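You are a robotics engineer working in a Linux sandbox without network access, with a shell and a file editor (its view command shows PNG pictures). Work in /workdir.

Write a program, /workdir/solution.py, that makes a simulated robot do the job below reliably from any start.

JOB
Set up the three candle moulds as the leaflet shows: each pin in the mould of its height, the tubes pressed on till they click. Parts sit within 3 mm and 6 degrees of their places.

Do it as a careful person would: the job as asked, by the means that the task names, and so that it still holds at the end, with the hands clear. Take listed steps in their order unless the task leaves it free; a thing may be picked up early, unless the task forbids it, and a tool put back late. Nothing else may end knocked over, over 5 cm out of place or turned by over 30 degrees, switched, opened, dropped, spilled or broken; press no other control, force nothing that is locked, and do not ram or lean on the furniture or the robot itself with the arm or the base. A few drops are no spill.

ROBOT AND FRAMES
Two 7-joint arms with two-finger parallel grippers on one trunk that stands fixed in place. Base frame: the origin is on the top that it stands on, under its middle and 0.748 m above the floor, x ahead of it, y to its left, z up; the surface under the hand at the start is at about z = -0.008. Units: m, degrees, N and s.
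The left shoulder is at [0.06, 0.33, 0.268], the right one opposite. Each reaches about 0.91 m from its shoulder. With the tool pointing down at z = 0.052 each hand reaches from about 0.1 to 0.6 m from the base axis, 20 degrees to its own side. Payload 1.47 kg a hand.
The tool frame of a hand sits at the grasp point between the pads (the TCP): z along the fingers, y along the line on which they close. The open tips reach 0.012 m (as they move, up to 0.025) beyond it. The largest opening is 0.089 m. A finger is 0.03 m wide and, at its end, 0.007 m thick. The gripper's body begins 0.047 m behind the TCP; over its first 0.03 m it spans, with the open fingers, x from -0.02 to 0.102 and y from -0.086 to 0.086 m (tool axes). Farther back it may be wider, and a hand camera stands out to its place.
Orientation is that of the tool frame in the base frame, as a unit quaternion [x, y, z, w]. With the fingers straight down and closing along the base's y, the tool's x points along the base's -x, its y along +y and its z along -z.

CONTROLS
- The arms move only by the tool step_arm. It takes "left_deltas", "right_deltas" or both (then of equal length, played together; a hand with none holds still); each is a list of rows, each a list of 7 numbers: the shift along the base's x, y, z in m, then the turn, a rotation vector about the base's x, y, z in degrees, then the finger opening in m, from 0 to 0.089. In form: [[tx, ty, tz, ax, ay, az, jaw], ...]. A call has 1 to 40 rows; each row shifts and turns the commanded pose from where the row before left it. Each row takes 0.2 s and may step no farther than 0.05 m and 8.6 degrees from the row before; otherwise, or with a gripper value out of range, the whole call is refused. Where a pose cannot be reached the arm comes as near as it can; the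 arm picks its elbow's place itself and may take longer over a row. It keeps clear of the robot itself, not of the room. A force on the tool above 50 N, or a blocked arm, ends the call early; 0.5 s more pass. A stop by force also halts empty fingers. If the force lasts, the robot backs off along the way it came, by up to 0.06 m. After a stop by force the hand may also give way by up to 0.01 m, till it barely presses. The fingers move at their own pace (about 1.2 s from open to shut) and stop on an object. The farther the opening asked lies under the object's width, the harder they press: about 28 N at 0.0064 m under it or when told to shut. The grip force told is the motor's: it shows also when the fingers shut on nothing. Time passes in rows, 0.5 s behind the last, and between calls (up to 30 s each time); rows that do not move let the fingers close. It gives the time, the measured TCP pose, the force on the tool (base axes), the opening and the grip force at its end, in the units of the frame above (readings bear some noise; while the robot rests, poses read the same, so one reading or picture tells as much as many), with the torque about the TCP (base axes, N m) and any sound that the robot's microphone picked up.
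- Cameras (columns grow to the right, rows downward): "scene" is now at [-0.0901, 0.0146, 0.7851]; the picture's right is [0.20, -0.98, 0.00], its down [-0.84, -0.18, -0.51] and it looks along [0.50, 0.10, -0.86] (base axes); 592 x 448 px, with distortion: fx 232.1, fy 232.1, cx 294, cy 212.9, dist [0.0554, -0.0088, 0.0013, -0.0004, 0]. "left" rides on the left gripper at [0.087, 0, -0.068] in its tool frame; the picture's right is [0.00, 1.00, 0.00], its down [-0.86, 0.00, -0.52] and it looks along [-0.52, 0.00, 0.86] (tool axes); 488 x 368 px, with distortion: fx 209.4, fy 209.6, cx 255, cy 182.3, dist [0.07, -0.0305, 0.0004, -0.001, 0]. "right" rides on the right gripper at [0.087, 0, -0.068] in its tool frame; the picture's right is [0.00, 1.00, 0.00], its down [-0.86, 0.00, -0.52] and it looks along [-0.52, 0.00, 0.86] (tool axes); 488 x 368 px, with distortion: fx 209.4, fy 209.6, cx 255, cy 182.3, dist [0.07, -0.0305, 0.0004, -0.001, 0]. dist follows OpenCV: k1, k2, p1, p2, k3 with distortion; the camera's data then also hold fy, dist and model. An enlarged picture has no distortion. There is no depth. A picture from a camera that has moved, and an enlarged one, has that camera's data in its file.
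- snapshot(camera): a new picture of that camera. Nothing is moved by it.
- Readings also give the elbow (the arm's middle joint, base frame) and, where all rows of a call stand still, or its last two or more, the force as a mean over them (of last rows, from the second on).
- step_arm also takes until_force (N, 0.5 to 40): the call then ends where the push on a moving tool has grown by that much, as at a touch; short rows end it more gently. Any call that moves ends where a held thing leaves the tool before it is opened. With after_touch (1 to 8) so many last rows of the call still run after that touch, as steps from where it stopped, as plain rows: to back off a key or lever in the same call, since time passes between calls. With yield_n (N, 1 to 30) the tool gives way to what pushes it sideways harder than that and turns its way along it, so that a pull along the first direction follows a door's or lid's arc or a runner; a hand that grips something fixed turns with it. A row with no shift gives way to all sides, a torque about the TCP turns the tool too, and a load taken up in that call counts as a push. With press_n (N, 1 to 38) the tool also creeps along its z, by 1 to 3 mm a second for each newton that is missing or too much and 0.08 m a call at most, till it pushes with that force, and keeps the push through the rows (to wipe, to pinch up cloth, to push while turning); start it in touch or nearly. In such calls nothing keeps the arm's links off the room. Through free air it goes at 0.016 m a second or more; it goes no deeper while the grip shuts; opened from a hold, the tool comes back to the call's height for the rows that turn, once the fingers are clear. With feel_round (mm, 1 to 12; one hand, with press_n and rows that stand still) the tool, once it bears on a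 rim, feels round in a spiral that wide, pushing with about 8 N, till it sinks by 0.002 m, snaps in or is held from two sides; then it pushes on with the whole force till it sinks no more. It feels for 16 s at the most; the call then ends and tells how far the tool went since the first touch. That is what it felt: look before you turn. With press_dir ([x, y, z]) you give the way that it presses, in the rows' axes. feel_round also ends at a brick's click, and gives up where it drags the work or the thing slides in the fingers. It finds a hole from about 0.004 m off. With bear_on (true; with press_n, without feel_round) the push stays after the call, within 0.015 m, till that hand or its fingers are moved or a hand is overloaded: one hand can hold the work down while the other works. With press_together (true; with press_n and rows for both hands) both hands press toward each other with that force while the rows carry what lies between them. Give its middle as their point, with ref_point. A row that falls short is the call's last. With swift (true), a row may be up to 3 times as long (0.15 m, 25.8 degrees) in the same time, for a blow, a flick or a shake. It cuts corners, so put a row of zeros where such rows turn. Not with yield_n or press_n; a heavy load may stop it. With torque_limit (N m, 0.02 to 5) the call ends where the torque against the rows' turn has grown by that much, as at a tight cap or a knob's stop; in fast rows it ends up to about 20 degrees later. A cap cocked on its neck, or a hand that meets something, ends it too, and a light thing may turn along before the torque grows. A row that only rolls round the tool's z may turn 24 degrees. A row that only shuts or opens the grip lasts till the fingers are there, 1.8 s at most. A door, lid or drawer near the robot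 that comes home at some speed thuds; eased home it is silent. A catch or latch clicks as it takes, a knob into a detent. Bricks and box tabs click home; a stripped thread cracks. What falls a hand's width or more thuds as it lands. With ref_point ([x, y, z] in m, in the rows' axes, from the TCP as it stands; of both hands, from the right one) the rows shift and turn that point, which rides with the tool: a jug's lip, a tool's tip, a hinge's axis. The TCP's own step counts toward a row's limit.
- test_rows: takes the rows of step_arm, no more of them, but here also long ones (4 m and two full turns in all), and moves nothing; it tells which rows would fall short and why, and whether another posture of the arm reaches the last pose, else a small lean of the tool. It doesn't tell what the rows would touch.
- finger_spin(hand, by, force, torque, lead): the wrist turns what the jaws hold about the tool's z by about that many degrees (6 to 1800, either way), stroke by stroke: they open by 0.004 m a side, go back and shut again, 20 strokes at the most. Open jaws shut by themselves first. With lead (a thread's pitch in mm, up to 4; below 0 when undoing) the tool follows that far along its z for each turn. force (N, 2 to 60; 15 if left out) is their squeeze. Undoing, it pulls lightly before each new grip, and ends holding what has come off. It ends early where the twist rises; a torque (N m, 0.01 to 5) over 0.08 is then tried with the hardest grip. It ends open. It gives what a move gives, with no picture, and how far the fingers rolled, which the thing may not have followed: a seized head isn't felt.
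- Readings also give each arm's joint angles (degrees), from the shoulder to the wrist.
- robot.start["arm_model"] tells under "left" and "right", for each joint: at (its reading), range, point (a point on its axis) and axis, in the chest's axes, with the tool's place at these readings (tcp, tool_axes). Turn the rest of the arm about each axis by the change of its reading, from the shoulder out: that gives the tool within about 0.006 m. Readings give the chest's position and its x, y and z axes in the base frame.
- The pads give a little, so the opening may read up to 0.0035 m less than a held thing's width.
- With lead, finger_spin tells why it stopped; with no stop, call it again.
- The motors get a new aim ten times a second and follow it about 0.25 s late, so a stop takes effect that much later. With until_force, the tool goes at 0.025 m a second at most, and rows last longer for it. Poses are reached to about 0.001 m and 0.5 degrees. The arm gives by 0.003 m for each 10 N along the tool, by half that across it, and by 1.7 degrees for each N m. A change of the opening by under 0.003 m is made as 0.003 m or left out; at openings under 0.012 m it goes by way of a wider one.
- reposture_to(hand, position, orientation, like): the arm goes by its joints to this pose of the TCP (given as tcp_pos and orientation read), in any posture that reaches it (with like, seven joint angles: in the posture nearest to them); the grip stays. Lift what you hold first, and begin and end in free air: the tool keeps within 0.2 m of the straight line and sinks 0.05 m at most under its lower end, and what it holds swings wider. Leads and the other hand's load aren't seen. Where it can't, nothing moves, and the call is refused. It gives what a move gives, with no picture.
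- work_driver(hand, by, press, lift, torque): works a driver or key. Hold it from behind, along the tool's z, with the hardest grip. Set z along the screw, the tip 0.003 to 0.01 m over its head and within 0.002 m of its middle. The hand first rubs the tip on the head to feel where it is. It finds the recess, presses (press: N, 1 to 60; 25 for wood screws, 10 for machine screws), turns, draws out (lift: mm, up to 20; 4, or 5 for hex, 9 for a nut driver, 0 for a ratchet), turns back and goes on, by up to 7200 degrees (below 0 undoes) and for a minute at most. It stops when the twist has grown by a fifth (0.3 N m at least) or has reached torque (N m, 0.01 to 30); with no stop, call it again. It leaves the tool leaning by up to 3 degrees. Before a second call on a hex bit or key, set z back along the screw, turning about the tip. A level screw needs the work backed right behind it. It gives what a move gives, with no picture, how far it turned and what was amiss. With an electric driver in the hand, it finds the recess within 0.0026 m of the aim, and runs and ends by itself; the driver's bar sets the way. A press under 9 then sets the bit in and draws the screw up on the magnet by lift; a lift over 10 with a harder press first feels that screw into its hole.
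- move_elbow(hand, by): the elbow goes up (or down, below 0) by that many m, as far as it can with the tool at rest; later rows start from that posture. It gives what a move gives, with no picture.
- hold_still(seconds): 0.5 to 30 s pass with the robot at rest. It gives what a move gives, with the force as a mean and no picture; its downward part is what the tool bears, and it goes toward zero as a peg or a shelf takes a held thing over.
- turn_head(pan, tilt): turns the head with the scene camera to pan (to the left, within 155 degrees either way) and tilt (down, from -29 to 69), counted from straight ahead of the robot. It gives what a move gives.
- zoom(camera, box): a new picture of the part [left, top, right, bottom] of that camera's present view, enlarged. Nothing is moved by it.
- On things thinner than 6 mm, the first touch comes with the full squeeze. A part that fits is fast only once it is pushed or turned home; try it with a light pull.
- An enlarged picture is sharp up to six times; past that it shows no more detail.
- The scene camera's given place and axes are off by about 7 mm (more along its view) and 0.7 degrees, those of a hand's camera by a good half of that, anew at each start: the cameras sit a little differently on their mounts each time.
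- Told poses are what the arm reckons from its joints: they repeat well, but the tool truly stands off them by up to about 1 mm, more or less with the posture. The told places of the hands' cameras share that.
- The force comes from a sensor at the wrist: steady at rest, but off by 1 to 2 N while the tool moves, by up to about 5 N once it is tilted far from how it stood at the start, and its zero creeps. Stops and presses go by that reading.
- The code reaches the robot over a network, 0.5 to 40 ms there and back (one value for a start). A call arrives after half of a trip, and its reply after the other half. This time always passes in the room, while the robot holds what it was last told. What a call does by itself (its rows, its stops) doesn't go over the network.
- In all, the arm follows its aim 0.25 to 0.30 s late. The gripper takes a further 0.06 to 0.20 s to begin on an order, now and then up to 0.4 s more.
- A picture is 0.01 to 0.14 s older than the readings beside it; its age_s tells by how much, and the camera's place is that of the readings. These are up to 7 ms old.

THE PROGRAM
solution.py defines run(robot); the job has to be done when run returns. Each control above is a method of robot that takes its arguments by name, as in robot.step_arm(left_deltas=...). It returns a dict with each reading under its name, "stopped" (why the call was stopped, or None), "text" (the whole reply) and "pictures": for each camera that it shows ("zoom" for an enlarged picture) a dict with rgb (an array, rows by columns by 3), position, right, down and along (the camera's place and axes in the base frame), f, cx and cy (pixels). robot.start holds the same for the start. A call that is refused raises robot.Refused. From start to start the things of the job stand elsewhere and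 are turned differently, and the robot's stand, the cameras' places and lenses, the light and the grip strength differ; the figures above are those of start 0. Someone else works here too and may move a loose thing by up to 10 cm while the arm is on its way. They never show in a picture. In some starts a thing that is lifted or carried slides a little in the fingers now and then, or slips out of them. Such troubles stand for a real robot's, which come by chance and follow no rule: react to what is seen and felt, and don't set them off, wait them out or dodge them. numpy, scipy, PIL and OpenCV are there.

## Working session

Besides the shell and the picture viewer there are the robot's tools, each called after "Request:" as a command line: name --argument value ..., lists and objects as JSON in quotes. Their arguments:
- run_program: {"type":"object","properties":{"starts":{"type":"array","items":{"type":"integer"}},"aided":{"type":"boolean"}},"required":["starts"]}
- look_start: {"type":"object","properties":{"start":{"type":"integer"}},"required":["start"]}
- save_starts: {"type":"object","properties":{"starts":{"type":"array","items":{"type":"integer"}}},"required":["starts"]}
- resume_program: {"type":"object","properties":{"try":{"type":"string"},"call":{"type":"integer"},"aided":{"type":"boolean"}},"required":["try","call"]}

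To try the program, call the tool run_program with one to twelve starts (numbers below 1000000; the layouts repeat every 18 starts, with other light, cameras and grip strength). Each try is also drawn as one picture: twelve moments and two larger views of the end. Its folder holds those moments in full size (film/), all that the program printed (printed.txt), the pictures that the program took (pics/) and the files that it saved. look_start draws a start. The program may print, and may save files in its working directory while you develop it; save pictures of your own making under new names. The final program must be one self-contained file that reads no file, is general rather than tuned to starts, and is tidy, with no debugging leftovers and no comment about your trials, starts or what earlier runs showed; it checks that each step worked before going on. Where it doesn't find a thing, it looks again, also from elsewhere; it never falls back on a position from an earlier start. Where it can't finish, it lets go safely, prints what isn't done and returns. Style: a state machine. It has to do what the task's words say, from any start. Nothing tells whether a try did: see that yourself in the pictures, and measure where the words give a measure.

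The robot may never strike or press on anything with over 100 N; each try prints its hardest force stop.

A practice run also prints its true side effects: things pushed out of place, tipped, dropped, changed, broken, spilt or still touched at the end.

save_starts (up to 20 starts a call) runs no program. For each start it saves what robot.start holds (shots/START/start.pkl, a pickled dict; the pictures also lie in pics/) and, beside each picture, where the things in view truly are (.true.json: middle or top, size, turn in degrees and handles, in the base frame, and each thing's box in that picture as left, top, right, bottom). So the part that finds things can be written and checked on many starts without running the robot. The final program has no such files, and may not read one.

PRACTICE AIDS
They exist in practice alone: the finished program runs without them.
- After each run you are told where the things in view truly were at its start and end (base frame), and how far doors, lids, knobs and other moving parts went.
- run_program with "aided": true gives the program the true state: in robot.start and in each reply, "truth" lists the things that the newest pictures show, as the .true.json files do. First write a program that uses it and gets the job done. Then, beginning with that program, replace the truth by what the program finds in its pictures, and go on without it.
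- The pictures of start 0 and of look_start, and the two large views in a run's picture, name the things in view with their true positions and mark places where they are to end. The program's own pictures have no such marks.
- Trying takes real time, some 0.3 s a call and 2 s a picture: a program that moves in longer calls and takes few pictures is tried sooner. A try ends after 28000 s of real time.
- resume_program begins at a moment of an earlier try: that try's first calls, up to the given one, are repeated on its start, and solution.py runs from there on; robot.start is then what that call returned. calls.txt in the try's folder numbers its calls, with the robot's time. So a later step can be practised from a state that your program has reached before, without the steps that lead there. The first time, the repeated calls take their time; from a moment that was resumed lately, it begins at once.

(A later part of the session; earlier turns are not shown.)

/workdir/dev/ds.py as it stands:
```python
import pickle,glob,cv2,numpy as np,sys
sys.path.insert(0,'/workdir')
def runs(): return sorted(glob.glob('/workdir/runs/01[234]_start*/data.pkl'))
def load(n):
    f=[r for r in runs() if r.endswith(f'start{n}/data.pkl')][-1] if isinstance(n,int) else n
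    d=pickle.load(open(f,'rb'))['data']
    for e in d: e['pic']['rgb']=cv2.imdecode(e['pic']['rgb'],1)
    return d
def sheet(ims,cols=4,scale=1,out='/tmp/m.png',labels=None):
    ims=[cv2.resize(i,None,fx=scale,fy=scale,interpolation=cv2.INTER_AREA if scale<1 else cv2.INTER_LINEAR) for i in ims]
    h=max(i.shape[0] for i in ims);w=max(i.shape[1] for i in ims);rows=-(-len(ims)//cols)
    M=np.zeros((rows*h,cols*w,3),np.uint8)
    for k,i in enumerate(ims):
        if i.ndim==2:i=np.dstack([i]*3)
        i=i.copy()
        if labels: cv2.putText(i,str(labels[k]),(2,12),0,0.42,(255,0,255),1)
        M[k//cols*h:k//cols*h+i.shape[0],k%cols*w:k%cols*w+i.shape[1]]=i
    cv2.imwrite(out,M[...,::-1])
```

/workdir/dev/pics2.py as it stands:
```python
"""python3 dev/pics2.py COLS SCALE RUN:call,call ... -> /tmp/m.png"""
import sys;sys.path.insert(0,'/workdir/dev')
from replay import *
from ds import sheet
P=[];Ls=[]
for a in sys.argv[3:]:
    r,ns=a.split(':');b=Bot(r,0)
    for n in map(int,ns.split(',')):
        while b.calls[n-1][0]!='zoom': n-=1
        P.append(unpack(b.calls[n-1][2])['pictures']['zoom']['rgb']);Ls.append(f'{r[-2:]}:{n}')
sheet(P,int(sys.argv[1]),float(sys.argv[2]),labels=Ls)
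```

```bash
cd /workdir && dev/L 039_start120 400 430 260 | grep -v "sight .* \(stand\|cap\|tube\)"; echo; dev/L 039_start125 302 325 260 | grep -v "sight .* \(stand\|cap\|tube\)"; echo;  dev/L 039_start124 548 565 260 | grep -v "sight .* \(stand\|cap\|tube\)"
```

```text
 #400 846.9 l repo [427.9 219.2 158.5] yaw -110 [19 -11 -2 141 0 50 -93] F [0.7 -0.6 0.3] w 59.5/0 
 #401 848.2 l step [427.3 219.7 62.4] yaw -109 F [0.4 -0.4 0.4] w 59.5/0 
 #402 849.8 l step [427.3 220. 62.8] yaw -109 F [0.3 -0.3 0.5] w 12.3/0 
 #403 853.7 l step? [427.9 219. 20.6] yaw -109 F [0.0 -0.4 0.6] w 12.3/0 TOUCH 
 #404 854.4 l step [427.9 219. 20.6] yaw -109 F [-0.6 -0.2 2.8] w 12.3/0 
 #405 855.6 l step [427.7 219.1 20.2] yaw -109 F [0.4 -0.5 2.4] w 3.5/26 
 #406 856.9 l step [426.9 219.6 49.6] yaw -109 F [0.3 -0.4 0.3] w 3.5/26 
== HAND_OVER ('pin' 0) t 856.9 cpu 172
 load small pin [439.6 255.9 26.5] tilt 92.1 sc 0.54 err [-0.4 0.9 -0.5] ttilt 90 in tool [-6.2 -0. 21.9] [-57.3 0. ]
 #408 858.1 r step [347.7 -561.3 330.9] yaw 59 F [-0.4 -0.2 0.1] w 24.1/0 
 #409 859.7 l step [427.5 219.2 150.1] yaw -109 F [0.5 -0.6 0.6] w 3.5/26 
 #410 864.0 l repo [329.7 35.6 145.7] yaw 90 [48 -15 -12 156 78 34 59] F [0.2 -0.3 0.5] w 3.5/26 
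 #411 868.4 r repo [330.3 -113.8 259.2] yaw 0 [51 -45 -32 158 28 46 7] F [-0.6 -0.4 -0.3] w 24.1/0 
 #412 869.3 r step [329.8 -84.6 230.6] yaw -0 F [-0.6 -0.5 -0.3] w 24.1/0 
 #413 870.4 l hold [329.8 35.5 145.8] yaw 90 F [0.2 -0.2 0.5] w 3.5/26 
 load small pin [329.7 -7.8 157.6] tilt 45.9 sc 0.54 err [-0.3 -0.8 0.6] ttilt 136 in tool [-6.2 -0. 21.9] [-57.3 0. ]
 #415 871.4 r step [329.2 -59.3 208.2] yaw -0 F [-0.8 0.0 -0.1] w 24.1/0 
 #416 872.4 l hold [329.8 35.5 145.7] yaw 90 F [0.2 -0.3 0.5] w 3.5/26 
 load small pin [329.7 -7.8 157.5] tilt 45.9 sc 0.54 err [-0.3 -0.8 0.5] ttilt 136 in tool [-6.2 -0. 21.9] [-57.3 0. ]
 #418 875.4 r step? [329.6 -33.9 183.9] yaw 0 F [-0.5 -0.1 -0.1] w 24.1/0 
 #419 876.8 r step [329.6 -33.8 183.6] yaw 0 F [-0.6 -0.5 0.1] w 3.8/26 
 release 122.8 high
 #420 877.9 l step [329.9 35.6 145.7] yaw 90 F [0.3 -0.4 0.4] w 18.9/0 
 #421 879.0 l step [329.8 101.1 207.9] yaw 90 F [0.0 -0.4 -0.1] w 18.9/0 
 #422 880.1 r hold [329.5 -33.7 183.9] yaw 0 F [-0.4 -0.4 -0.2] w 3.5/26 
== MOUNT ('pin' 0) t 880.1 cpu 172
 #423 881.5 l step [329.8 100.6 258.7] yaw 90 F [0.3 -0.4 0.0] w 18.9/0 
 #424 885.6 l repo [347.5 562.3 330.9] yaw -59 [-129 12 100 100 -11 106 -87] F [0.4 -0.4 0.3] w 18.9/0 
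 #425 887.6 r repo [330. 137.7 170. ] yaw 48 [65 17 -11 106 19 59 -3] F [-5.8 2.2 -3.7] w 0.0/23 ght hand): the held thing left the tool; the commanded pose is now the mea {'heard': 'thud thud'}
 #426 889.6 r hold [339.3 135.1 175.9] yaw 46 F [-0.5 -0.5 -0.2] w 0.0/23 
PRINT Setback in MOUNT: the small pin slipped out of the right hand.
== LET_GO ('pin' 0) t 889.6 cpu 173
 #427 890.5 r step [338.7 134.9 200.6] yaw 46 F [-0.4 -0.2 0.0] w 0.0/22 
== FIND ('pin' 0) t 890.5 cpu 173
 #428 892.3 l step [347.9 562.4 331.1] yaw -59 F [0.1 -0.6 0.0] w 88.9/0 
 #429 893.4 r step [339. 134.4 250.7] yaw 46 F [-0.6 -0.5 -0.8] w 0.0/23 
 #430 897.9 r repo [347.5 -561.1 330.9] yaw 59 [-130 13 101 100 -11 106 -86] F [-0.5 -0.3 -0.2] w 0.0/23 

 load medium pin [259.9 165.5 20.1] tilt 90.8 sc 0.73 err [-0.1 -0.5 -1.9] ttilt 90 in tool [27.2 -0. 23.9] [-57.3 0. ]
 #303 629.9 r step [347.2 -561.8 330.4] yaw 59 F [0.8 0.2 0.3] w 24.0/0 
 #304 631.6 l step [270.6 171.3 144.4] yaw 30 F [0.5 0.7 -1.2] w 4.1/26 
 #305 634.1 l repo [329.9 -85.1 140.9] yaw 90 [45 2 7 140 90 26 61] F [0.0 0.9 -1.3] w 4.1/26 
 #306 637.8 r repo [329.9 -221.7 241.7] yaw -0 [14 -40 -22 156 34 68 -17] F [1.0 -0.4 0.4] w 24.0/0 
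 #307 638.8 r step [330.1 -193.6 212.3] yaw 0 F [0.9 -0.2 0.5] w 24.0/0 
 #308 639.8 l hold [329.9 -84.9 140.7] yaw 90 F [0.1 0.5 -1.3] w 4.1/26 
 load medium pin [329.8 -111.6 132.8] tilt 45.4 sc 0.73 err [0.8 -1.6 -0.2] ttilt 135 in tool [27.2 -0. 23.9] [-57.3 0. ]
 #310 640.8 r step [329.2 -168.6 188. ] yaw -0 F [1.1 -0.1 0.5] w 24.0/0 
 #311 641.8 l hold [330. -84.8 140.7] yaw 90 F [-0.1 0.6 -1.2] w 4.1/25 
 load medium pin [329.9 -111.5 132.8] tilt 45.4 sc 0.73 err [0.9 -1.5 -0.2] ttilt 135 in tool [27.2 -0. 23.9] [-57.3 0. ]
 #313 644.8 r step? [329.9 -143.8 164.4] yaw -0 F [1.1 -0.2 0.7] w 24.0/0 
 #314 646.1 r step [329.8 -143.3 164.5] yaw -0 F [0.6 1.9 2.1] w 4.1/26 
 release 96.8 high
 #315 647.3 l step [329.9 -85.5 141.2] yaw 90 F [-0.1 0.6 -1.2] w 20.0/0 
 #316 648.7 l step [330.2 -20.5 203. ] yaw 90 F [0.0 0.9 -1.3] w 20.0/0 
 #317 649.7 r hold [329.8 -143.7 164.3] yaw -0 F [0.9 -0.4 0.6] w 4.1/26 
== MOUNT ('pin' 1) t 649.7 cpu 127
 #318 652.0 l step [329.7 -20.5 354.3] yaw 90 F [0.1 0.9 -1.0] w 20.0/0 
 #319 656.5 l repo [347.7 561.2 349.7] yaw -60 [-129 10 100 96 -10 108 -88] F [-0.1 1.1 -0.9] w 20.0/0 
 #320 657.2 l step [347. 561.2 330.3] yaw -59 F [-0.2 1.4 -0.6] w 20.0/0 
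 #321 660.1 r repo [229.1 74.4 137.6] yaw 30 [62 1 5 132 0 47 38] F [1.1 -0.1 0.6] w 4.1/26 
 load medium pin [229.2 74.4 92.9] tilt 0.2 sc 0.73 err [1.2 -0.6 -0.1] ttilt 180 in tool [-0.1 -0. 85.7] [0. 0.]
 sight medium plug [228.6 75.4 11.6] tilt 0.9 sc 0.64 err [0.6 -0.6 0.6] ttilt 0 moved [-0.2 -0.1 0.2]
 #323 661.8 r step? [228.4 74.9 114.5] yaw 30 F [1.3 0.3 0.6] w 0.0/22 row 6 (right hand): the held thing left the tool; the commanded pose is no 
 #324 663.8 r hold [228.4 75. 114.4] yaw 30 F [1.2 0.3 0.7] w 0.0/22 
PRINT Setback in MOUNT: the medium pin slipped out of the right hand.
== LET_GO ('pin' 1) t 663.8 cpu 128
 #325 666.0 r step [228.2 75.8 199.3] yaw 30 F [0.9 -0.1 0.3] w 0.0/22 
== FIND ('pin' 1) t 666.0 cpu 128

 #548 1439.2 r step [418.6 202. 185.5] yaw 121 F [0.0 -0.7 -0.3] w 60.1/0 
 #549 1443.5 r repo [347.3 -561.6 331.1] yaw 59 [-130 12 101 100 -11 106 -87] F [0.3 -1.2 -0.4] w 60.1/0 
 #550 1447.6 l repo [448.4 143.6 136.1] yaw 52 [8 0 18 133 0 47 78] F [-0.2 -0.2 -0.3] w 21.6/0 
 #551 1449.0 l step [448.4 143.6 136.1] yaw 52 F [-0.2 -0.3 -0.3] w 59.8/0 
 sight small pin [437.7 173.9 5.9] tilt 95.5 sc 0.26 err [-0.3 1.9 7.9] ttilt 90 moved [-0.3 25.4 -0. ]
 grasp cost 2.60 spare 18
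 #553 1453.6 l repo [347.6 561.8 331. ] yaw -59 [-130 13 101 100 -11 106 -86] F [0.3 -0.2 0.3] w 59.8/0 
 #554 1458.3 r repo [416.9 203.7 188. ] yaw 126 [55 37 2 72 -1 72 -69] F [0.0 -0.8 -0.2] w 60.1/0 
 #555 1459.9 r step [416.5 203.6 66.3] yaw 126 F [-0.2 -0.8 0.0] w 60.1/0 
 sight small pin [434.2 177.3 5.7] tilt 95.5 sc 0.31 err [-3.8 5.3 7.7] ttilt 90 moved [-3.5 3.4 -0.2]
 sight small pin [438.1 173.4 2.7] tilt 95.4 sc 0.51 err [0.1 1.4 4.7] ttilt 90 moved [4. -3.8 -3. ]
 grasp cost 2.76 spare 18
 #557 1462.7 r step [416.3 203.3 66.3] yaw 126 F [-0.2 -0.9 -0.1] w 22.0/0 
 #558 1466.7 r step? [419.3 204.6 22.1] yaw 122 F [-0.5 -1.2 0.8] w 22.0/0 TOUCH 
 #559 1467.5 r step [419.4 204.7 22.1] yaw 122 F [-0.4 -1.4 2.2] w 21.6/0 
 #560 1468.9 r step [419.4 204.5 21.7] yaw 122 F [-0.1 -1.6 2.1] w 3.2/25 
 #561 1470.2 r step [418.7 204.5 50.4] yaw 122 F [-0.1 -0.9 -0.2] w 3.2/25 
== HAND_OVER ('pin' 0) t 1470.2 cpu 593
 load small pin [437.7 173.6 31.3] tilt 84.7 sc 0.51 err [-0.3 0.6 4.3] ttilt 90 in tool [-5.8 -0. 21.6] [-57.1 0. ]
 #563 1471.9 l step [347.7 561.6 330.8] yaw -59 F [0.6 -0.5 0.2] w 23.8/0 row 1 (right hand): the held thing left the tool; the commanded pose is no 
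 #564 1473.1 r step [419.1 204. 101. ] yaw 122 F [-0.1 -1.0 -0.5] w 0.0/22 
PRINT Setback in HAND_OVER: the small pin slipped out of the right hand.
== LET_GO ('pin' 0) t 1473.1 cpu 594
 #565 1474.6 r step [419.1 204.3 201.1] yaw 122 F [0.0 -0.8 0.0] w 0.0/22 
== FIND ('pin' 0) t 1474.6 cpu 594
```

```bash
cd /workdir && dev/L 039_start120 430 510 170 | grep "pin\|==\|cost" | grep -v "^ pin\|cand.*old" | head -50; echo; dev/L 039_start121 253 290 170 | grep -v "sight .* \(stand\|cap\|tube\)"
```

```text
 cand small pin [363. 174.9 5. ] tilt 95.5 sc 0.42 err [0. -1.1 -2. ] ttilt 90 
 cand small pin [363.2 176.8 7.4] tilt 89.0 sc 0.42 err [0.2 0.8 0.4] ttilt 90 
 cand small pin [362.4 177.2 4.8] tilt 85.1 sc 0.40 err [-0.6 1.2 -2.2] ttilt 90 
 cand small pin [364.6 177.3 -0. ] tilt 93.1 sc 0.38 err [1.6 1.3 -7. ] ttilt 90 
 cand small pin [365.2 175.1 0.6] tilt 90.4 sc 0.38 err [2.2 -0.9 -6.4] ttilt 90 
 cand small pin [362.8 175.5 6.7] tilt 88.8 sc 0.38 err [-0.2 -0.5 -0.3] ttilt 90 
 cand small pin [362.7 177.8 0.6] tilt 95.1 sc 0.36 err [-0.3 1.8 -6.4] ttilt 90 
 cand small pin [363. 176.6 6.7] tilt 89.9 sc 0.35 err [0. 0.6 -0.3] ttilt 90 
 cand small pin [363.2 176.6 7.1] tilt 87.2 sc 0.34 err [0.2 0.6 0.1] ttilt 90 
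 cand small pin [379.5 287.3 -0.3] tilt 91.8 sc 0.35 err [16.5 111.3 -7.3] ttilt 90 new
 cand small pin [363.4 287.7 0.1] tilt 91.2 sc 0.26 err [0.4 111.7 -6.9] ttilt 90 new
 study small pin [377.9 287.5 -0.5] tilt 93.3 sc 0.34
 study small pin [369.1 287.8 5.2] tilt 101.5 sc 0.25
 sight medium cap [271.7 -230.4 7.7] tilt 0.9 sc 0.64 err [-0.3 -1.4 0.7] ttilt 0 spinerr -0.6 moved [-0. 0.2 0.2]
 sight large cap [183.2 -225.5 7.6] tilt 1.7 sc 0.64 err [0.2 -0.5 0.6] ttilt 0 spinerr -0.4 moved [0. 0. 0.3]
 sight small cap [360.2 -235.3 7.9] tilt 1.4 sc 0.60 err [-0.8 -1.3 0.9] ttilt 0 spinerr -1.8 moved [-0. 0.1 0.2]
 cand small pin [321.8 -332.5 -2.6] tilt 90.1 sc 0.40 new
 cand small pin [413. -133.1 2. ] tilt 88.1 sc 0.35 new
 cand small pin [460.8 -201.6 5.7] tilt 87.9 sc 0.34 new
 cand small pin [324. -332.9 9.5] tilt 90.7 sc 0.32 new
 cand small pin [461.8 -201.3 -0.6] tilt 92.4 sc 0.31 new
 study small pin [325.1 -336. 12.1] tilt 89.9 sc 0.65
== PICK ('pin' 0) t 1068.4 cpu 293
 grasp cost 5.08 spare 18
 sight small pin NOT SEEN moved 
PRINT Setback in PICK: the small pin is not where it was.
== LET_GO ('pin' 0) t 1074.9 cpu 294
== FIND ('pin' 0) t 1076.5 cpu 294
 sight medium cap [272. -231.1 7.3] tilt 2.2 sc 0.62 err [0. -2.1 0.3] ttilt 0 spinerr -0.3 moved [0.3 -0.7 -0.4]
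 sight large cap [183.2 -226. 7.4] tilt 2.1 sc 0.62 err [0.2 -1. 0.4] ttilt 0 spinerr -0.1 moved [0. -0.5 -0.3]
 sight small cap [360.5 -236.2 7.5] tilt 2.0 sc 0.60 err [-0.5 -2.2 0.5] ttilt 0 spinerr -0.1 moved [0.3 -0.8 -0.4]
 cand small pin [324.4 -335.8 4.2] tilt 89.3 sc 0.59 new
 cand small pin [301.5 -375.6 11.3] tilt 90.1 sc 0.48 new
 cand small pin [458.2 -205. 8.1] tilt 90.9 sc 0.34 new
 cand small pin [143.5 -364.1 3.5] tilt 82.9 sc 0.33 new
 cand small pin [324.3 -332.1 9.1] tilt 89.9 sc 0.26 new
 study small pin [321.2 -336.5 8. ] tilt 89.6 sc 0.56
== PICK ('pin' 0) t 1117.9 cpu 326
 grasp cost 6.72 spare 18
 sight small pin [322.3 -338. 8. ] tilt 89.7 sc 0.65 moved [1.1 -1.5 0. ]
 grasp cost 6.55 spare 18
 sight small pin NOT SEEN moved 
PRINT Setback in PICK: the small pin is not where it was.
== LET_GO ('pin' 0) t 1129.4 cpu 327
== FIND ('pin' 0) t 1131.6 cpu 327
 sight medium cap [272. -230.6 7.3] tilt 2.1 sc 0.62 err [-0. -1.6 0.3] ttilt 0 spinerr -0.1 moved [-0. 0.5 0.1]
 sight large cap [183.3 -225.7 7.5] tilt 2.3 sc 0.62 err [0.3 -0.7 0.5] ttilt 0 spinerr -0.2 moved [0.1 0.3 0.1]
 sight small cap [360.6 -235.9 7.6] tilt 2.8 sc 0.61 err [-0.4 -1.9 0.6] ttilt 0 spinerr -0.4 moved [0.1 0.3 0.1]
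 cand small pin [325.1 -334.5 7.4] tilt 88.7 sc 0.56 new
 cand small pin [301.4 -374.8 9.3] tilt 87.3 sc 0.45 new

 #253 515.3 l repo [238.9 91.6 159.7] yaw 32 [51 -30 2 156 1 54 84] F [-0.4 1.1 0.2] w 0.0/22 
PRINT Setback in MOUNT: the large pin slipped out of the left hand.
== LET_GO ('pin' 2) t 515.3 cpu 131
 #254 516.4 l step [238.6 92. 200.5] yaw 32 F [-0.7 0.8 0.1] w 0.0/22 
== FIND ('pin' 2) t 516.4 cpu 131
 #255 517.7 r step [347.1 -561.5 331.1] yaw 59 F [0.5 0.4 -0.1] w 88.8/0 
 #256 522.1 l repo [347.4 561.7 330.7] yaw -59 [-130 12 101 100 -11 106 -86] F [-0.9 0.7 -0.2] w 0.0/22 
 #257 526.4 r repo [320.2 37.9 321.4] yaw -33 [49 -5 0 107 12 80 79] F [0.5 0.5 -0.3] w 88.8/0 
 #259 528.8 r repo [276.4 181.7 322. ] yaw 67 [66 30 2 59 -1 103 0] F [0.6 0.3 -0.1] w 88.8/0 
 #261 531.2 r repo [142.7 113.7 320.6] yaw 167 [76 -5 9 107 -12 79 -80] F [0.7 0.0 -0.4] w 88.8/0 
 pin small pin [309.8 321.9 32. ] tilt 6.8 sc 0.14 err [-60.2 176.9 -13. ] ttilt 0
 cand large pin [179.4 100. 2.9] tilt 83.6 sc 0.51 err [-0.6 1. -3.1] ttilt 90 new
 cand large pin [180.7 98.6 6.5] tilt 89.7 sc 0.51 err [0.7 -0.4 0.5] ttilt 90 new
 cand large pin [178.6 100.3 5.1] tilt 87.3 sc 0.43 err [-1.4 1.3 -0.9] ttilt 90 new
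 cand large pin [156.3 39.8 5.3] tilt 87.0 sc 0.39 err [-23.7 -59.2 -0.7] ttilt 90 
 cand large pin [178.5 100.3 1.5] tilt 97.1 sc 0.31 err [-1.5 1.3 -4.5] ttilt 90 
 #263 561.9 r repo [179.2 99.8 84.5] yaw 147 [74 9 0 132 0 39 -73] F [0.4 0.2 -0.2] w 88.8/0 
 #265 564.7 r repo [179.2 100.3 84.9] yaw 47 [73 8 2 133 0 39 28] F [0.4 0.3 -0.3] w 88.8/0 
 study large pin [179.9 98. 5.1] tilt 87.9 sc 0.58 err [-0.1 -1. -0.9] ttilt 90
== PICK ('pin' 2) t 564.7 cpu 165
 grasp cost 6.08 spare 18
 #267 573.6 r repo [347.6 -561.5 331. ] yaw 59 [-130 12 100 100 -11 106 -87] F [0.8 0.7 -0.1] w 88.8/0 
 #268 578.1 l repo [186.4 99.2 134.5] yaw -85 [60 -36 1 165 1 51 -24] F [-0.4 0.6 -0.1] w 0.0/23 
 #269 579.8 l step [186.4 100.1 134.1] yaw -85 F [-0.2 0.5 0.3] w 59.9/0 
 sight large pin [180.3 98.1 5.1] tilt 88.1 sc 0.43 err [0.3 -0.9 -0.9] ttilt 90 moved [0.4 0. -0. ]
 grasp cost 6.08 spare 18
 #271 582.8 l repo [187.2 99.7 69.3] yaw -165 [61 -23 0 169 0 34 -104] F [-0.6 0.7 0.1] w 59.9/0 
 sight large pin [180.3 98.1 5.4] tilt 88.5 sc 0.48 err [0.3 -0.9 -0.6] ttilt 90 moved [0.1 0.1 0.3]
 sight large pin [179.6 98. 6.7] tilt 90.2 sc 0.46 err [-0.4 -1. 0.7] ttilt 90 moved [-0.7 -0.1 1.3]
 grasp cost 5.78 spare 18
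 #273 585.4 l step [187.3 100.1 69.3] yaw -165 F [-0.5 0.7 0.1] w 21.8/0 
 #274 588.5 l step? [186.7 98.4 43.4] yaw -167 F [-1.6 1.2 5.6] w 21.8/0 TOUCH 
 #275 589.3 l step [186.5 98.9 43.3] yaw -167 F [-2.1 -0.1 5.8] w 22.6/1 
 #276 590.2 l step [186. 101.1 84. ] yaw -166 F [-0.3 0.7 -0.3] w 21.8/0 
PRINT Setback in PICK: the fingers did not get round the large pin.
== LET_GO ('pin' 2) t 590.2 cpu 167
 #277 591.7 l step [186.2 100.7 200.3] yaw -166 F [-0.4 0.8 -0.1] w 21.8/0 
== PICK ('pin' 2) t 591.7 cpu 167
 grasp cost 5.97 spare 18
 #278 596.7 l repo [347.2 561.8 331. ] yaw -59 [-130 12 101 100 -11 106 -86] F [-0.6 0.9 -0.4] w 21.8/0 
 #279 601.5 r repo [186.3 100.1 135.2] yaw 114 [66 3 8 130 0 47 -40] F [0.7 0.3 -0.1] w 88.8/0 
 #280 602.6 r step [186.3 100.1 135.1] yaw 114 F [0.7 0.3 -0.2] w 59.9/0 
 sight large pin [181. 98.7 6.6] tilt 90.6 sc 0.46 err [1. -0.3 0.6] ttilt 90 moved [1.3 0.7 -0. ]
 grasp cost 5.90 spare 18
 #282 605.6 r repo [188. 100.2 70.3] yaw -166 [71 11 3 132 -1 37 -120] F [0.7 0.0 -0.2] w 59.9/0 
 sight large pin [179.6 98.7 6.6] tilt 90.7 sc 0.54 err [-0.4 -0.3 0.6] ttilt 90 moved [-1.4 -0. -0.1]
 sight large pin [179.6 98.6 6.7] tilt 91.7 sc 0.56 err [-0.4 -0.4 0.7] ttilt 90 moved [-0. -0.1 0.1]
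 grasp cost 5.76 spare 18
 #284 608.2 r step [188.1 100.4 70.7] yaw -166 F [0.6 0.0 -0.3] w 21.8/0 
 #285 611.4 r step? [186.4 101.2 41.6] yaw -166 F [0.2 0.6 0.0] w 21.5/0 TOUCH 
 #286 612.1 r step [186.5 100.7 41.9] yaw -166 F [-0.1 1.4 2.1] w 21.5/0 
 #287 613.0 r step [186.1 99.6 83.7] yaw -166 F [0.5 0.5 -0.1] w 21.8/0 
PRINT Setback in PICK: the fingers did not get round the large pin.
== LET_GO ('pin' 2) t 613.0 cpu 170
 #288 614.6 r step [186.8 99.7 199.7] yaw -166 F [0.6 0.1 -0.1] w 21.8/0 
== PICK ('pin' 2) t 614.6 cpu 170
 grasp cost 8.46 spare 18
 #289 619.7 r repo [348. -561.6 331. ] yaw 59 [-130 12 101 100 -11 106 -86] F [0.8 0.5 -0.2] w 21.8/0 
 #290 624.2 l repo [186. 100.8 135.1] yaw -86 [60 -36 1 165 1 51 -25] F [-0.3 0.8 0.0] w 21.8/0 
```

```bash
cd /workdir && grep "zoom" runs/039_start120/log.txt | sed -n '/#43[0-9]/p' | head -3;  python dev/pics2.py 3 1.0 039_start120:432,434,436 039_start121:264,266,272; dev/L 039_start124 612 630 170 | grep -v "sight .* \(stand\|cap\|tube\)"; grep -n "study large pin" runs/039_start124/log.txt
```

```text
  #432 zoom l 
  #434 zoom l 
  #436 zoom l 
 #612 1587.9 r step [330.7 -61.8 209.8] yaw -90 F [0.3 -1.6 -1.5] w 20.2/0 
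 #613 1588.9 l hold [330.1 69.3 181.5] yaw 0 F [0.7 -0.1 0.5] w 3.6/25 
== MOUNT ('pin' 0) t 1588.9 cpu 635
 #614 1593.2 r repo [347.1 -561.6 331.3] yaw 59 [-130 12 101 100 -11 106 -86] F [0.4 -1.2 -0.4] w 20.2/0 
 #615 1595.1 l repo [409.1 112.8 121.5] yaw 0 [35 -2 -3 139 -1 43 33] F [0.1 -0.3 -0.6] w 3.6/25 
 load small pin [408.9 112.9 86. ] tilt 0.3 sc 0.55 err [0.9 -0.1 0. ] ttilt 180 in tool [-0.9 0. 66. ] [0.5 -0. ]
 sight small plug [409.9 113. 15.8] tilt 1.1 sc 0.50 err [-0.1 -1. 0.8] ttilt 0 moved [0.3 -0. 0.1]
 #617 1596.9 l step? [409.9 113.6 99. ] yaw 0 F [-0.2 -0.3 -0.4] w 3.6/25 
 load small pin [409.5 113.5 63.5] tilt 0.1 sc 0.55 err [0.5 -0.5 0.5] ttilt 180 in tool [-0.9 0. 66. ] [0.5 -0. ]
 sight small plug [409.7 113.2 15.9] tilt 1.1 sc 0.55 err [-0.3 -0.8 0.9] ttilt 0 moved [-0.2 0.2 0.1]
 #619 1600.2 l step? [411.1 113.4 78.2] yaw 0 F [0.2 -0.4 0.2] w 3.6/25 TOUCH 
 release -0.1 high
 #620 1601.4 l step [411.1 113.4 78.2] yaw 0 F [-0.1 -0.4 -0.3] w 20.2/0 
 #621 1602.9 l step [409.9 113.1 122.9] yaw 0 F [0.1 -0.3 -0.5] w 20.2/0 
== VERIFY ('pin' 0) t 1602.9 cpu 635
 #622 1604.3 l step [410. 113.1 123. ] yaw 0 F [0.1 -0.2 -0.5] w 50.0/0 
 #623 1606.8 l repo [411.1 113.4 123.9] yaw -20 [34 -2 -2 138 0 44 12] F [0.1 -0.2 -0.5] w 50.0/0 
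 #625 1609.6 l repo [410.9 113.3 123.4] yaw 80 [31 -2 1 138 0 44 112] F [0.1 -0.3 -0.7] w 50.0/0 
 pin small pin [410.1 113.1 43. ] tilt 0.6 sc 0.76 err [0.1 -0.9 1. ] ttilt 180
 study small pin [410.1 113.1 43. ] tilt 0.6 sc 0.76 err [0.1 -0.9 1. ] ttilt 180
== PICK ('pin' 2) t 1609.6 cpu 639
PRINT Setback in PICK: no hand reaches the large pin.
== LET_GO ('pin' 2) t 1609.6 cpu 640
 #627 1613.9 l step [410.6 113.1 200.2] yaw 80 F [-0.2 -0.2 -0.6] w 50.0/0 
== PICK ('pin' 2) t 1613.9 cpu 640
PRINT Setback in PICK: no hand reaches the large pin.
== LET_GO ('pin' 2) t 1613.9 cpu 641
 #628 1616.7 l step [410.6 113.1 199.9] yaw 80 F [-0.2 -0.2 -0.5] w 50.0/0 
== PICK ('pin' 2) t 1616.7 cpu 642
PRINT Setback in PICK: no hand reaches the large pin.
== LET_GO ('pin' 2) t 1616.7 cpu 643
 #629 1619.4 l step [410.5 113.1 199.9] yaw 80 F [-0.3 -0.3 -0.2] w 50.0/0 
== PICK ('pin' 2) t 1619.4 cpu 644
PRINT Setback in PICK: no hand reaches the large pin.
== LET_GO ('pin' 2) t 1619.4 cpu 645
 #630 1622.3 l step [410.5 113.1 199.9] yaw 80 F [-0.1 -0.3 -0.6] w 50.0/0 
== PICK ('pin' 2) t 1622.3 cpu 646
PRINT Setback in PICK: no hand reaches the large pin.
== LET_GO ('pin' 2) t 1622.3 cpu 647
495:    study large pin [316.8 196.8  21. ] tilt 105.5 sc 0.56 err [-2.2  1.8  0. ] ttilt 78
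508:    study large pin [314.5 199.9  18.3] tilt 107.0 sc 0.65 err [-4.5  4.9 -2.7] ttilt 78
517:    study large pin [318.5 196.6  21.4] tilt 102.5 sc 0.50 err [-0.5  1.6  0.4] ttilt 78
526:    study large pin [318.1 197.3  20.5] tilt 101.6 sc 0.54 err [-0.9  2.3 -0.5] ttilt 78
560:    study large pin [316.5 197.7  20.8] tilt 101.6 sc 0.39 err [-2.5  2.7 -0.2] ttilt 78
569:    study large pin [488.4 269.    4.9] tilt 96.5 sc 0.27 err [169.4  74.  -16.1] ttilt 78
574:    study large pin [428.2 230.    7. ] tilt 76.0 sc 0.33 err [109.2  35.  -14. ] ttilt 78
626:    study large pin [ 327.3 -133.5    2. ] tilt 96.6 sc 0.26 err [   8.3 -328.5  -19. ] ttilt 78
659:    study large pin [ 146.2 -308.5   14.7] tilt 114.4 sc 0.39 err [-172.8 -503.5   -6.3] ttilt 78
682:    study large pin [100.3 260.4   7.6] tilt 73.1 sc 0.30 err [-218.7   65.4  -13.4] ttilt 78
800:    study large pin [ 64.7 398.5   4.9] tilt 88.3 sc 0.47 err [-254.3  203.5  -16.1] ttilt 78
```

View /tmp/m.png

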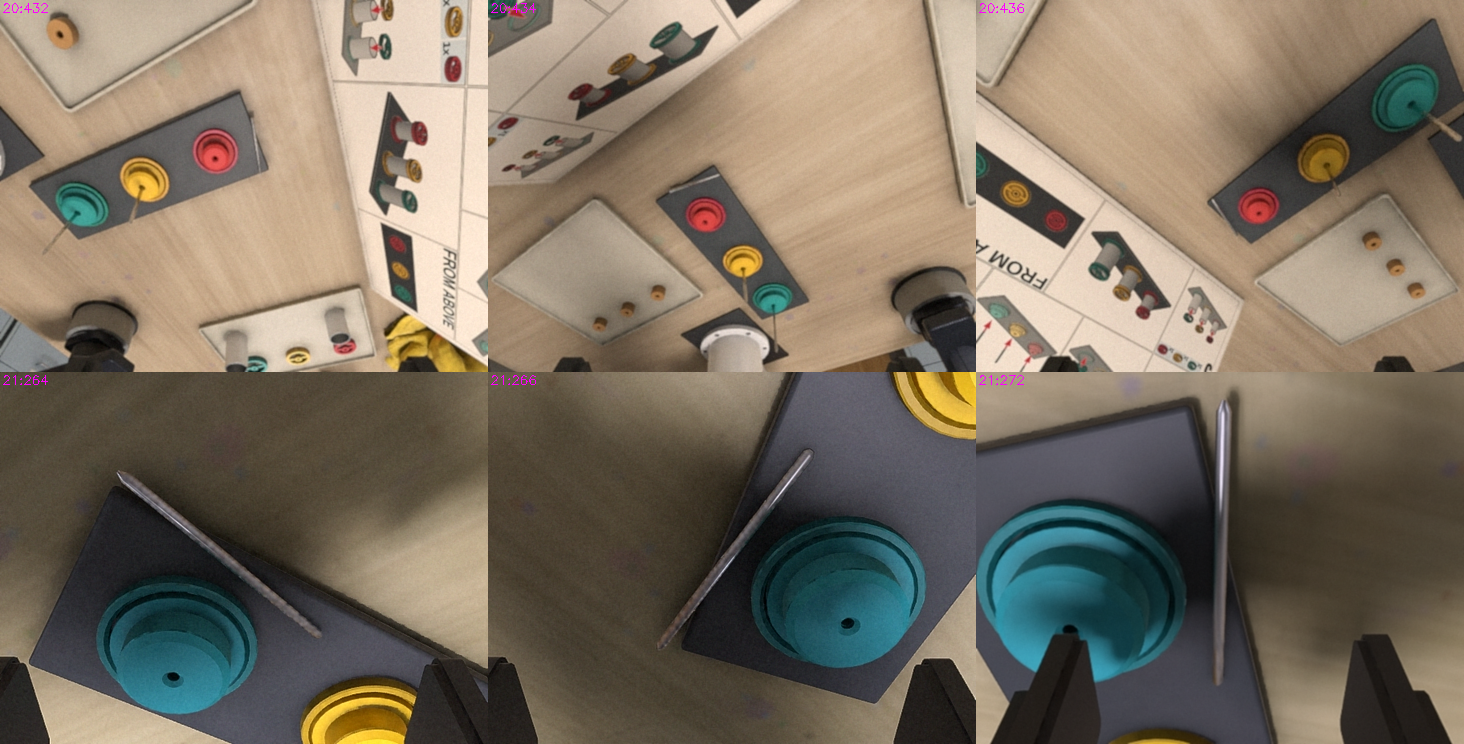

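```bash
cd /workdir && sed -n 470,562p runs/039_start124/log.txt | grep -v "zoom\|stand\| step\| repo" | cut -c1-150; echo; dev/L 039_start122 505 555 150 | grep -v "sight .* \(stand\|cap\)" | grep "tube\|==\|#5[3-5]"
```

```text
    study None
    sight small pin [439.5 170.6  -4.2] tilt 87.4 sc 0.32 err [ 1.5 -1.4 -2.2] ttilt 90 moved [ 1.9 -1.1 -1.9]
    cand large pin [447.7  87.    0. ] tilt 92.4 sc 0.41 err [ 128.7 -108.   -21. ] ttilt 78 
    cand large pin [311.6 201.5  14. ] tilt 98.0 sc 0.34 err [-7.4  6.5 -7. ] ttilt 78 new
    cand large pin [442.   92.5  11.5] tilt 88.5 sc 0.33 err [ 123.  -102.5   -9.5] ttilt 78 
    cand large pin [310.1 203.7  12.5] tilt 93.4 sc 0.28 err [-8.9  8.7 -8.5] ttilt 78 new
    study large pin [316.8 196.8  21. ] tilt 105.5 sc 0.56 err [-2.2  1.8  0. ] ttilt 78
== PICK ('pin', 2) t 663.7 cpu 192
    grasp cost 1.94 spare 18
    sight large pin [318.4 197.5  22.1] tilt 105.6 sc 0.57 err [-0.6  2.5  1.1] ttilt 78 moved [1.6 0.7 1.1]
    grasp cost 1.81 spare 18
    sight large pin [313.4 202.3  23.7] tilt 105.5 sc 0.52 err [-5.6  7.3  2.7] ttilt 78 moved [-5.   4.8  1.6]
    study large pin [314.5 199.9  18.3] tilt 107.0 sc 0.65 err [-4.5  4.9 -2.7] ttilt 78
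    grasp cost 2.40 spare 18
    sight large pin [317.4 196.4  18.9] tilt 106.9 sc 0.61 err [-1.6  1.4 -2.1] ttilt 78 moved [ 2.8 -3.6  0.6]
    grasp cost 2.41 spare 18
    sight large pin [312.7 203.   20.1] tilt 106.8 sc 0.57 err [-6.3  8.  -0.9] ttilt 78 moved [-4.7  6.6  1.2]
    study large pin [318.5 196.6  21.4] tilt 102.5 sc 0.50 err [-0.5  1.6  0.4] ttilt 78
    grasp cost 1.99 spare 18
    sight large pin [318.3 197.3  21. ] tilt 102.6 sc 0.66 err [-0.7  2.3 -0. ] ttilt 78 moved [-0.2  0.6 -0.5]
    grasp cost 2.00 spare 18
    sight large pin [313.8 201.9  22.3] tilt 102.8 sc 0.48 err [-5.2  6.9  1.3] ttilt 78 moved [-4.5  4.6  1.3]
    study large pin [318.1 197.3  20.5] tilt 101.6 sc 0.54 err [-0.9  2.3 -0.5] ttilt 78
    grasp cost 2.07 spare 18
    sight large pin [317.9 196.7  20.1] tilt 101.8 sc 0.63 err [-1.1  1.7 -0.9] ttilt 78 moved [-0.2 -0.6 -0.4]
    grasp cost 2.18 spare 18
    sight large pin NOT SEEN moved 
PRINT Setback in PICK: the large pin is not where it was.
== LET_GO ('pin', 2) t 711.4 cpu 210
== FIND ('pin', 2) t 713.4 cpu 210
    sight small pin [437.9 172.1  -4.4] tilt 87.5 sc 0.53 err [-0.1  0.1 -2.4] ttilt 90 moved [-1.6  1.5 -0.2]
    pin large pin [328.  298.7  43.3] tilt 7.8 sc 0.17 err [  9.  103.7  22.3] ttilt 78
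    cand large pin [445.5  89.2   2.9] tilt 89.0 sc 0.37 err [ 126.5 -105.8  -18.1] ttilt 78 
    cand large pin [310.8 201.9  14.7] tilt 101.0 sc 0.36 err [-8.2  6.9 -6.3] ttilt 78 new
    cand large pin [312.6 200.8  14.2] tilt 98.9 sc 0.28 err [-6.4  5.8 -6.8] ttilt 78 new
    cand large pin [485.5 271.3   5.2] tilt 88.3 sc 0.27 err [166.5  76.3 -15.8] ttilt 78 new
    cand large pin [230.7 236.5  -0.1] tilt 89.5 sc 0.27 err [-88.3  41.5 -21.1] ttilt 78 
    study large pin [316.5 197.7  20.8] tilt 101.6 sc 0.39 err [-2.5  2.7 -0.2] ttilt 78

PRINT Setback in MOUNT: the small tube slipped out of the left hand.
== LET_GO ('tube' 0) t 1006.8 cpu 184
== FIND ('tube' 0) t 1008.2 cpu 184
 cand small tube [134.8 -4.1 14.8] tilt 1.3 sc 0.43 err [-0.2 -0.1 -1.2] ttilt 0 new
 #530 1055.2 l step [210.2 -6.8 114.7] yaw -119 F [-0.2 0.2 -0.3] w 49.7/0 
 #532 1058.0 l repo [210. -6.8 114.7] yaw 141 [70 -9 -4 147 -1 42 -152] F [-0.4 0.3 -0.1] w 49.7/0 
 study small tube [135.4 -4.2 16.4] tilt 0.2 sc 0.78 err [0.4 -0.2 0.4] ttilt 0
== PICK ('tube' 0) t 1058.0 cpu 195
 #534 1061.5 l step [209.9 -7.5 139.7] yaw 141 F [-0.4 0.2 -0.4] w 49.7/0 
 #535 1066.1 l repo [347.3 562. 331.6] yaw -59 [-129 13 101 100 -12 106 -86] F [-0.5 0.3 -0.5] w 49.7/0 
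 #536 1070.9 r repo [210. -7. 201.4] yaw 80 [63 -20 2 142 1 58 -16] F [0.8 -0.7 0.0] w 88.8/0 
 #537 1071.8 r step [209.7 -7.4 154.9] yaw 80 F [0.9 -1.6 0.3] w 88.8/0 
 #538 1073.2 r step [209.8 -7.6 155.7] yaw 80 F [0.6 -0.7 0.4] w 59.9/0 
 sight small tube [135.1 -3.7 16.3] tilt 0.3 sc 0.52 err [0.1 0.3 0.3] ttilt 0 moved [-0.3 0.4 -0. ]
 #540 1076.2 r repo [209.9 -6.7 90. ] yaw 0 [58 -8 8 151 2 37 64] F [0.8 -0.6 0.3] w 59.9/0 
 sight small tube [134.5 -3.6 16.1] tilt 0.3 sc 0.72 err [-0.5 0.4 0.1] ttilt 0 moved [-0.6 0.1 -0.2]
 #542 1079.2 r repo [209.5 -5.8 155.4] yaw 80 [64 -16 1 146 0 50 -15] F [0.6 -0.4 0.4] w 59.9/0 
 sight small tube [135. -3.8 16.1] tilt 0.5 sc 0.55 err [0. 0.2 0.1] ttilt 0 moved [0.5 -0.1 -0.1]
 #544 1082.2 r repo [210. -6.8 89.7] yaw 0 [62 -8 3 151 1 36 64] F [0.6 0.0 0.5] w 59.9/0 
 sight small tube [134.5 -3.8 16. ] tilt 0.4 sc 0.73 err [-0.5 0.2 -0. ] ttilt 0 moved [-0.6 -0.1 -0.1]
 #546 1085.3 r repo [210. -6.7 155.2] yaw 80 [64 -16 1 146 0 50 -15] F [0.6 -0.8 0.4] w 59.9/0 
 sight small tube [135.1 -3.8 15.9] tilt 0.5 sc 0.56 err [0.1 0.2 -0.1] ttilt 0 moved [0.7 -0. -0. ]
 #548 1088.3 r repo [209.7 -7.1 89.6] yaw 0 [60 -8 5 151 1 37 64] F [0.7 -0.4 0.2] w 59.9/0 
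 sight small tube [134.5 -3.6 15.8] tilt 0.4 sc 0.74 err [-0.5 0.4 -0.2] ttilt 0 moved [-0.6 0.2 -0.1]
 #550 1091.3 r repo [209.8 -6. 154.8] yaw 80 [64 -16 1 146 0 50 -15] F [0.7 -0.6 0.1] w 59.9/0 
 sight small tube [135. -3.8 15.8] tilt 0.5 sc 0.56 err [-0. 0.2 -0.2] ttilt 0 moved [0.5 -0.2 -0. ]
 #552 1094.3 r repo [210.1 -6.4 89.7] yaw -0 [58 -7 7 151 2 37 64] F [0.6 -0.2 0.4] w 59.9/0 
 sight small tube [134.4 -3.5 15.7] tilt 0.3 sc 0.73 err [-0.6 0.5 -0.3] ttilt 0 moved [-0.6 0.3 -0.1]
PRINT Setback in PICK: the small tube does not lie still.
== LET_GO ('tube' 0) t 1094.3 cpu 200
 #554 1095.9 r step [209.6 -6.6 200.7] yaw 0 F [0.4 -0.3 0.1] w 59.9/0 
== PICK ('tube' 0) t 1095.9 cpu 201
 #555 1099.3 r repo [210. -5.8 154.9] yaw 80 [65 -16 0 146 0 50 -15] F [0.6 -0.4 0.2] w 59.9/0 
```

```bash
cd /workdir && dev/L 039_start122 755 800 175 | grep -v "sight .* \(stand\|small\|medium\)" | cut -c1-175 | head -75
```

```text
 #755 1387.6 l step [329. 63.4 111.8] yaw -75 F [-1.5 0.7 2.7] [-0.01 -0.14 -0.01] w 52.4/27 
 #756 1388.5 l step [329.2 63.1 111.8] yaw -75 F [-1.6 1.0 4.7] [0.03 -0.12 0.0] w 52.4/27 
 #757 1389.5 l step [329.4 63. 111.8] yaw -75 F [-1.0 0.5 2.7] [-0.05 -0.18 0.01] w 52.4/27 
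 #758 1390.4 l step [330.2 62.7 112. ] yaw -75 F [-1.3 0.4 2.7] [-0.01 -0.14 0.0] w 52.4/27 
 #759 1391.4 l step [330.1 62.6 112. ] yaw -75 F [-1.1 0.6 2.7] [-0.05 -0.14 0.0] w 52.4/27 
 #760 1392.3 l step [330.8 61.7 112. ] yaw -75 F [-0.6 1.0 3.0] [0.03 -0.18 0.02] w 52.4/28 
 #761 1393.3 l step [330.9 61.7 112. ] yaw -75 F [-1.0 0.8 3.0] [0.02 -0.13 0.01] w 52.4/27 
 #762 1394.0 l step [330.7 61.8 112.1] yaw -75 F [-0.8 0.2 0.5] [0.0 -0.12 0.01] w 52.4/26 
 #763 1395.1 l step? [330.8 61.6 112. ] yaw -75 F [-0.4 -0.1 -0.3] [-0.01 -0.06 0.01] w 52.4/28 TOUCH 
 #764 1395.9 l step [330.1 62. 116.5] yaw -75 F [-0.5 0.0 -0.7] [-0.01 -0.07 0.0] w 52.4/28 
 load large cap [330.1 61. 96.8] tilt 1.3 sc 0.45 err [0.1 1. 0.8] ttilt 180 spinerr 22.1 in tool [-0.3 -0.1 26.5] [3.6 0.6]
 sight large tube [327.7 64. 47.4] tilt 0.3 sc 0.74 err [0.7 0. 0.4] ttilt 0 moved [0.3 -0.2 0. ]
 #766 1398.1 l step? [328.2 65.5 111.7] yaw -73 F [-0.8 -0.1 0.1] [0.01 -0.09 0.0] w 52.4/28 TOUCH 
 #767 1399.0 l step [328.4 65.3 111.6] yaw -73 F [-0.8 -0.1 2.1] [-0.01 -0.06 0.0] w 52.4/27 
 #768 1400.0 l step [328.3 65.3 111.6] yaw -73 F [-0.7 -0.4 2.1] [0.01 -0.08 0.0] w 52.4/28 
 #769 1400.9 l step [328.3 65.3 111.6] yaw -73 F [-0.6 -0.4 2.1] [0.0 -0.07 0.0] w 52.4/27 
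 #770 1401.9 l step [328.5 65.2 111.6] yaw -73 F [-1.8 0.8 4.9] [0.03 -0.04 0.0] w 52.4/27 
 #771 1402.8 l step [328.2 65.8 111.6] yaw -73 F [-1.1 -1.3 2.3] [-0.02 -0.08 0.02] w 52.4/28 
 #772 1403.8 l step [328.2 65.8 111.6] yaw -73 F [-1.2 -1.2 2.4] [-0.03 -0.09 0.02] w 52.4/27 
 #773 1404.8 l step [328.2 65.8 111.6] yaw -73 F [-1.2 -1.3 2.3] [-0.01 -0.08 0.02] w 52.4/28 
 #774 1405.7 l step [328.2 65.8 111.6] yaw -73 F [-1.0 -1.1 2.4] [-0.03 -0.06 0.02] w 52.4/27 
 #775 1406.7 l step [328.2 65.8 111.6] yaw -73 F [-1.0 -1.3 2.3] [-0.02 -0.05 0.01] w 52.4/27 
 #776 1407.6 l step [328.2 65.9 111.6] yaw -73 F [-1.2 -1.5 4.1] [-0.01 -0.03 0.02] w 52.4/27 
 #777 1408.6 l step [328.2 65.9 111.6] yaw -73 F [-1.1 -1.4 4.1] [-0.01 -0.02 0.01] w 52.4/28 
 #778 1409.5 l step [327.8 66.4 111.7] yaw -73 F [-1.0 -0.4 2.8] [-0.02 -0.08 0.01] w 52.4/27 
 #779 1410.5 l step [327.8 66.4 111.7] yaw -73 F [-1.2 -0.5 2.8] [-0.01 -0.1 0.01] w 52.4/27 
 #780 1411.4 l step [327.8 66.4 111.7] yaw -73 F [-1.2 -0.3 2.7] [-0.03 -0.1 0.01] w 52.4/28 
 #781 1412.4 l step [327.8 66.4 111.7] yaw -73 F [-1.1 -0.4 2.6] [-0.02 -0.09 0.01] w 52.4/27 
 #782 1413.3 l step [327.8 66.4 111.7] yaw -73 F [-1.0 -0.3 2.7] [-0.02 -0.08 0.01] w 52.4/27 
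 #783 1414.3 l step [328.3 66.4 111.7] yaw -73 F [-1.6 -0.2 2.9] [0.01 -0.09 -0.01] w 52.4/27 
 #784 1415.2 l step [328.3 66.4 111.7] yaw -73 F [-1.4 -0.2 2.8] [0.0 -0.09 -0.01] w 52.4/27 
 #785 1416.2 l step [328.3 66.4 111.7] yaw -73 F [-1.3 -0.3 3.0] [0.01 -0.07 -0.01] w 52.4/27 
 #786 1417.1 l step [329. 66.3 111.7] yaw -73 F [-2.1 -0.5 3.1] [0.0 -0.05 -0.01] w 52.4/27 
 #787 1418.1 l step [328.8 66.8 111.5] yaw -73 F [-1.1 -0.5 2.8] [-0.03 -0.07 0.0] w 52.4/27 
 #788 1419.0 l step [328.8 66.7 111.5] yaw -73 F [-1.1 -0.5 2.9] [0.0 -0.07 0.0] w 52.4/27 
 #789 1420.0 l step [328.8 66.7 111.5] yaw -73 F [-1.2 -0.6 2.8] [0.0 -0.08 0.0] w 52.4/28 
 #790 1421.0 l step [328.9 66.7 111.5] yaw -73 F [-1.2 -0.3 2.9] [-0.03 -0.07 0.0] w 52.4/27 
 #791 1421.7 l step [328.7 66.9 111.5] yaw -73 F [-0.6 -0.7 0.5] [0.01 -0.12 0.01] w 52.4/27 
 #792 1422.8 l step? [328.9 66.3 111.7] yaw -73 F [-0.7 0.0 0.3] [0.0 -0.06 -0.01] w 52.4/27 TOUCH 
 #793 1423.5 l step [328.5 66.6 116.3] yaw -73 F [-0.8 -0.2 -0.7] [0.01 -0.11 0.0] w 52.4/27 
 load large cap [328.8 65.2 96.7] tilt 0.9 sc 0.45 err [-0.2 1.2 0.7] ttilt 180 spinerr 21.2 in tool [-0.4 -0.1 26.5] [4.7 0.4]
 sight large tube [327.6 64. 47.3] tilt 0.5 sc 0.70 err [0.6 0. 0.3] ttilt 0 moved [-0.1 -0. -0.1]
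 #795 1424.4 l step [328.1 68. 136.4] yaw -73 F [-0.5 -0.2 -0.5] [0.0 -0.08 0.0] w 52.4/27 
PRINT Setback in MOUNT: the large cap does not go home.
== LET_GO ('cap' 2) t 1424.4 cpu 256
 #796 1425.6 l step [327.8 67.9 170.6] yaw -73 F [-0.5 -0.2 -0.7] w 52.4/28 
 #797 1427.1 l repo [240.5 -97.1 166.5] yaw -60 [59 3 8 124 0 53 7] F [-0.7 0.1 -0.5] w 51.6/26 
 #798 1428.4 l step [240.3 -96.8 70. ] yaw -60 F [-0.9 0.0 -0.7] w 51.6/27 
 #799 1429.2 l step [240. -96.7 70.4] yaw -60 F [-0.6 -0.2 -0.6] w 51.6/26 
 #800 1433.4 l step? [240.4 -96.8 23.3] yaw -60 F [-0.8 0.0 -0.1] w 51.6/26 TOUCH 
 release -81.9 high
```

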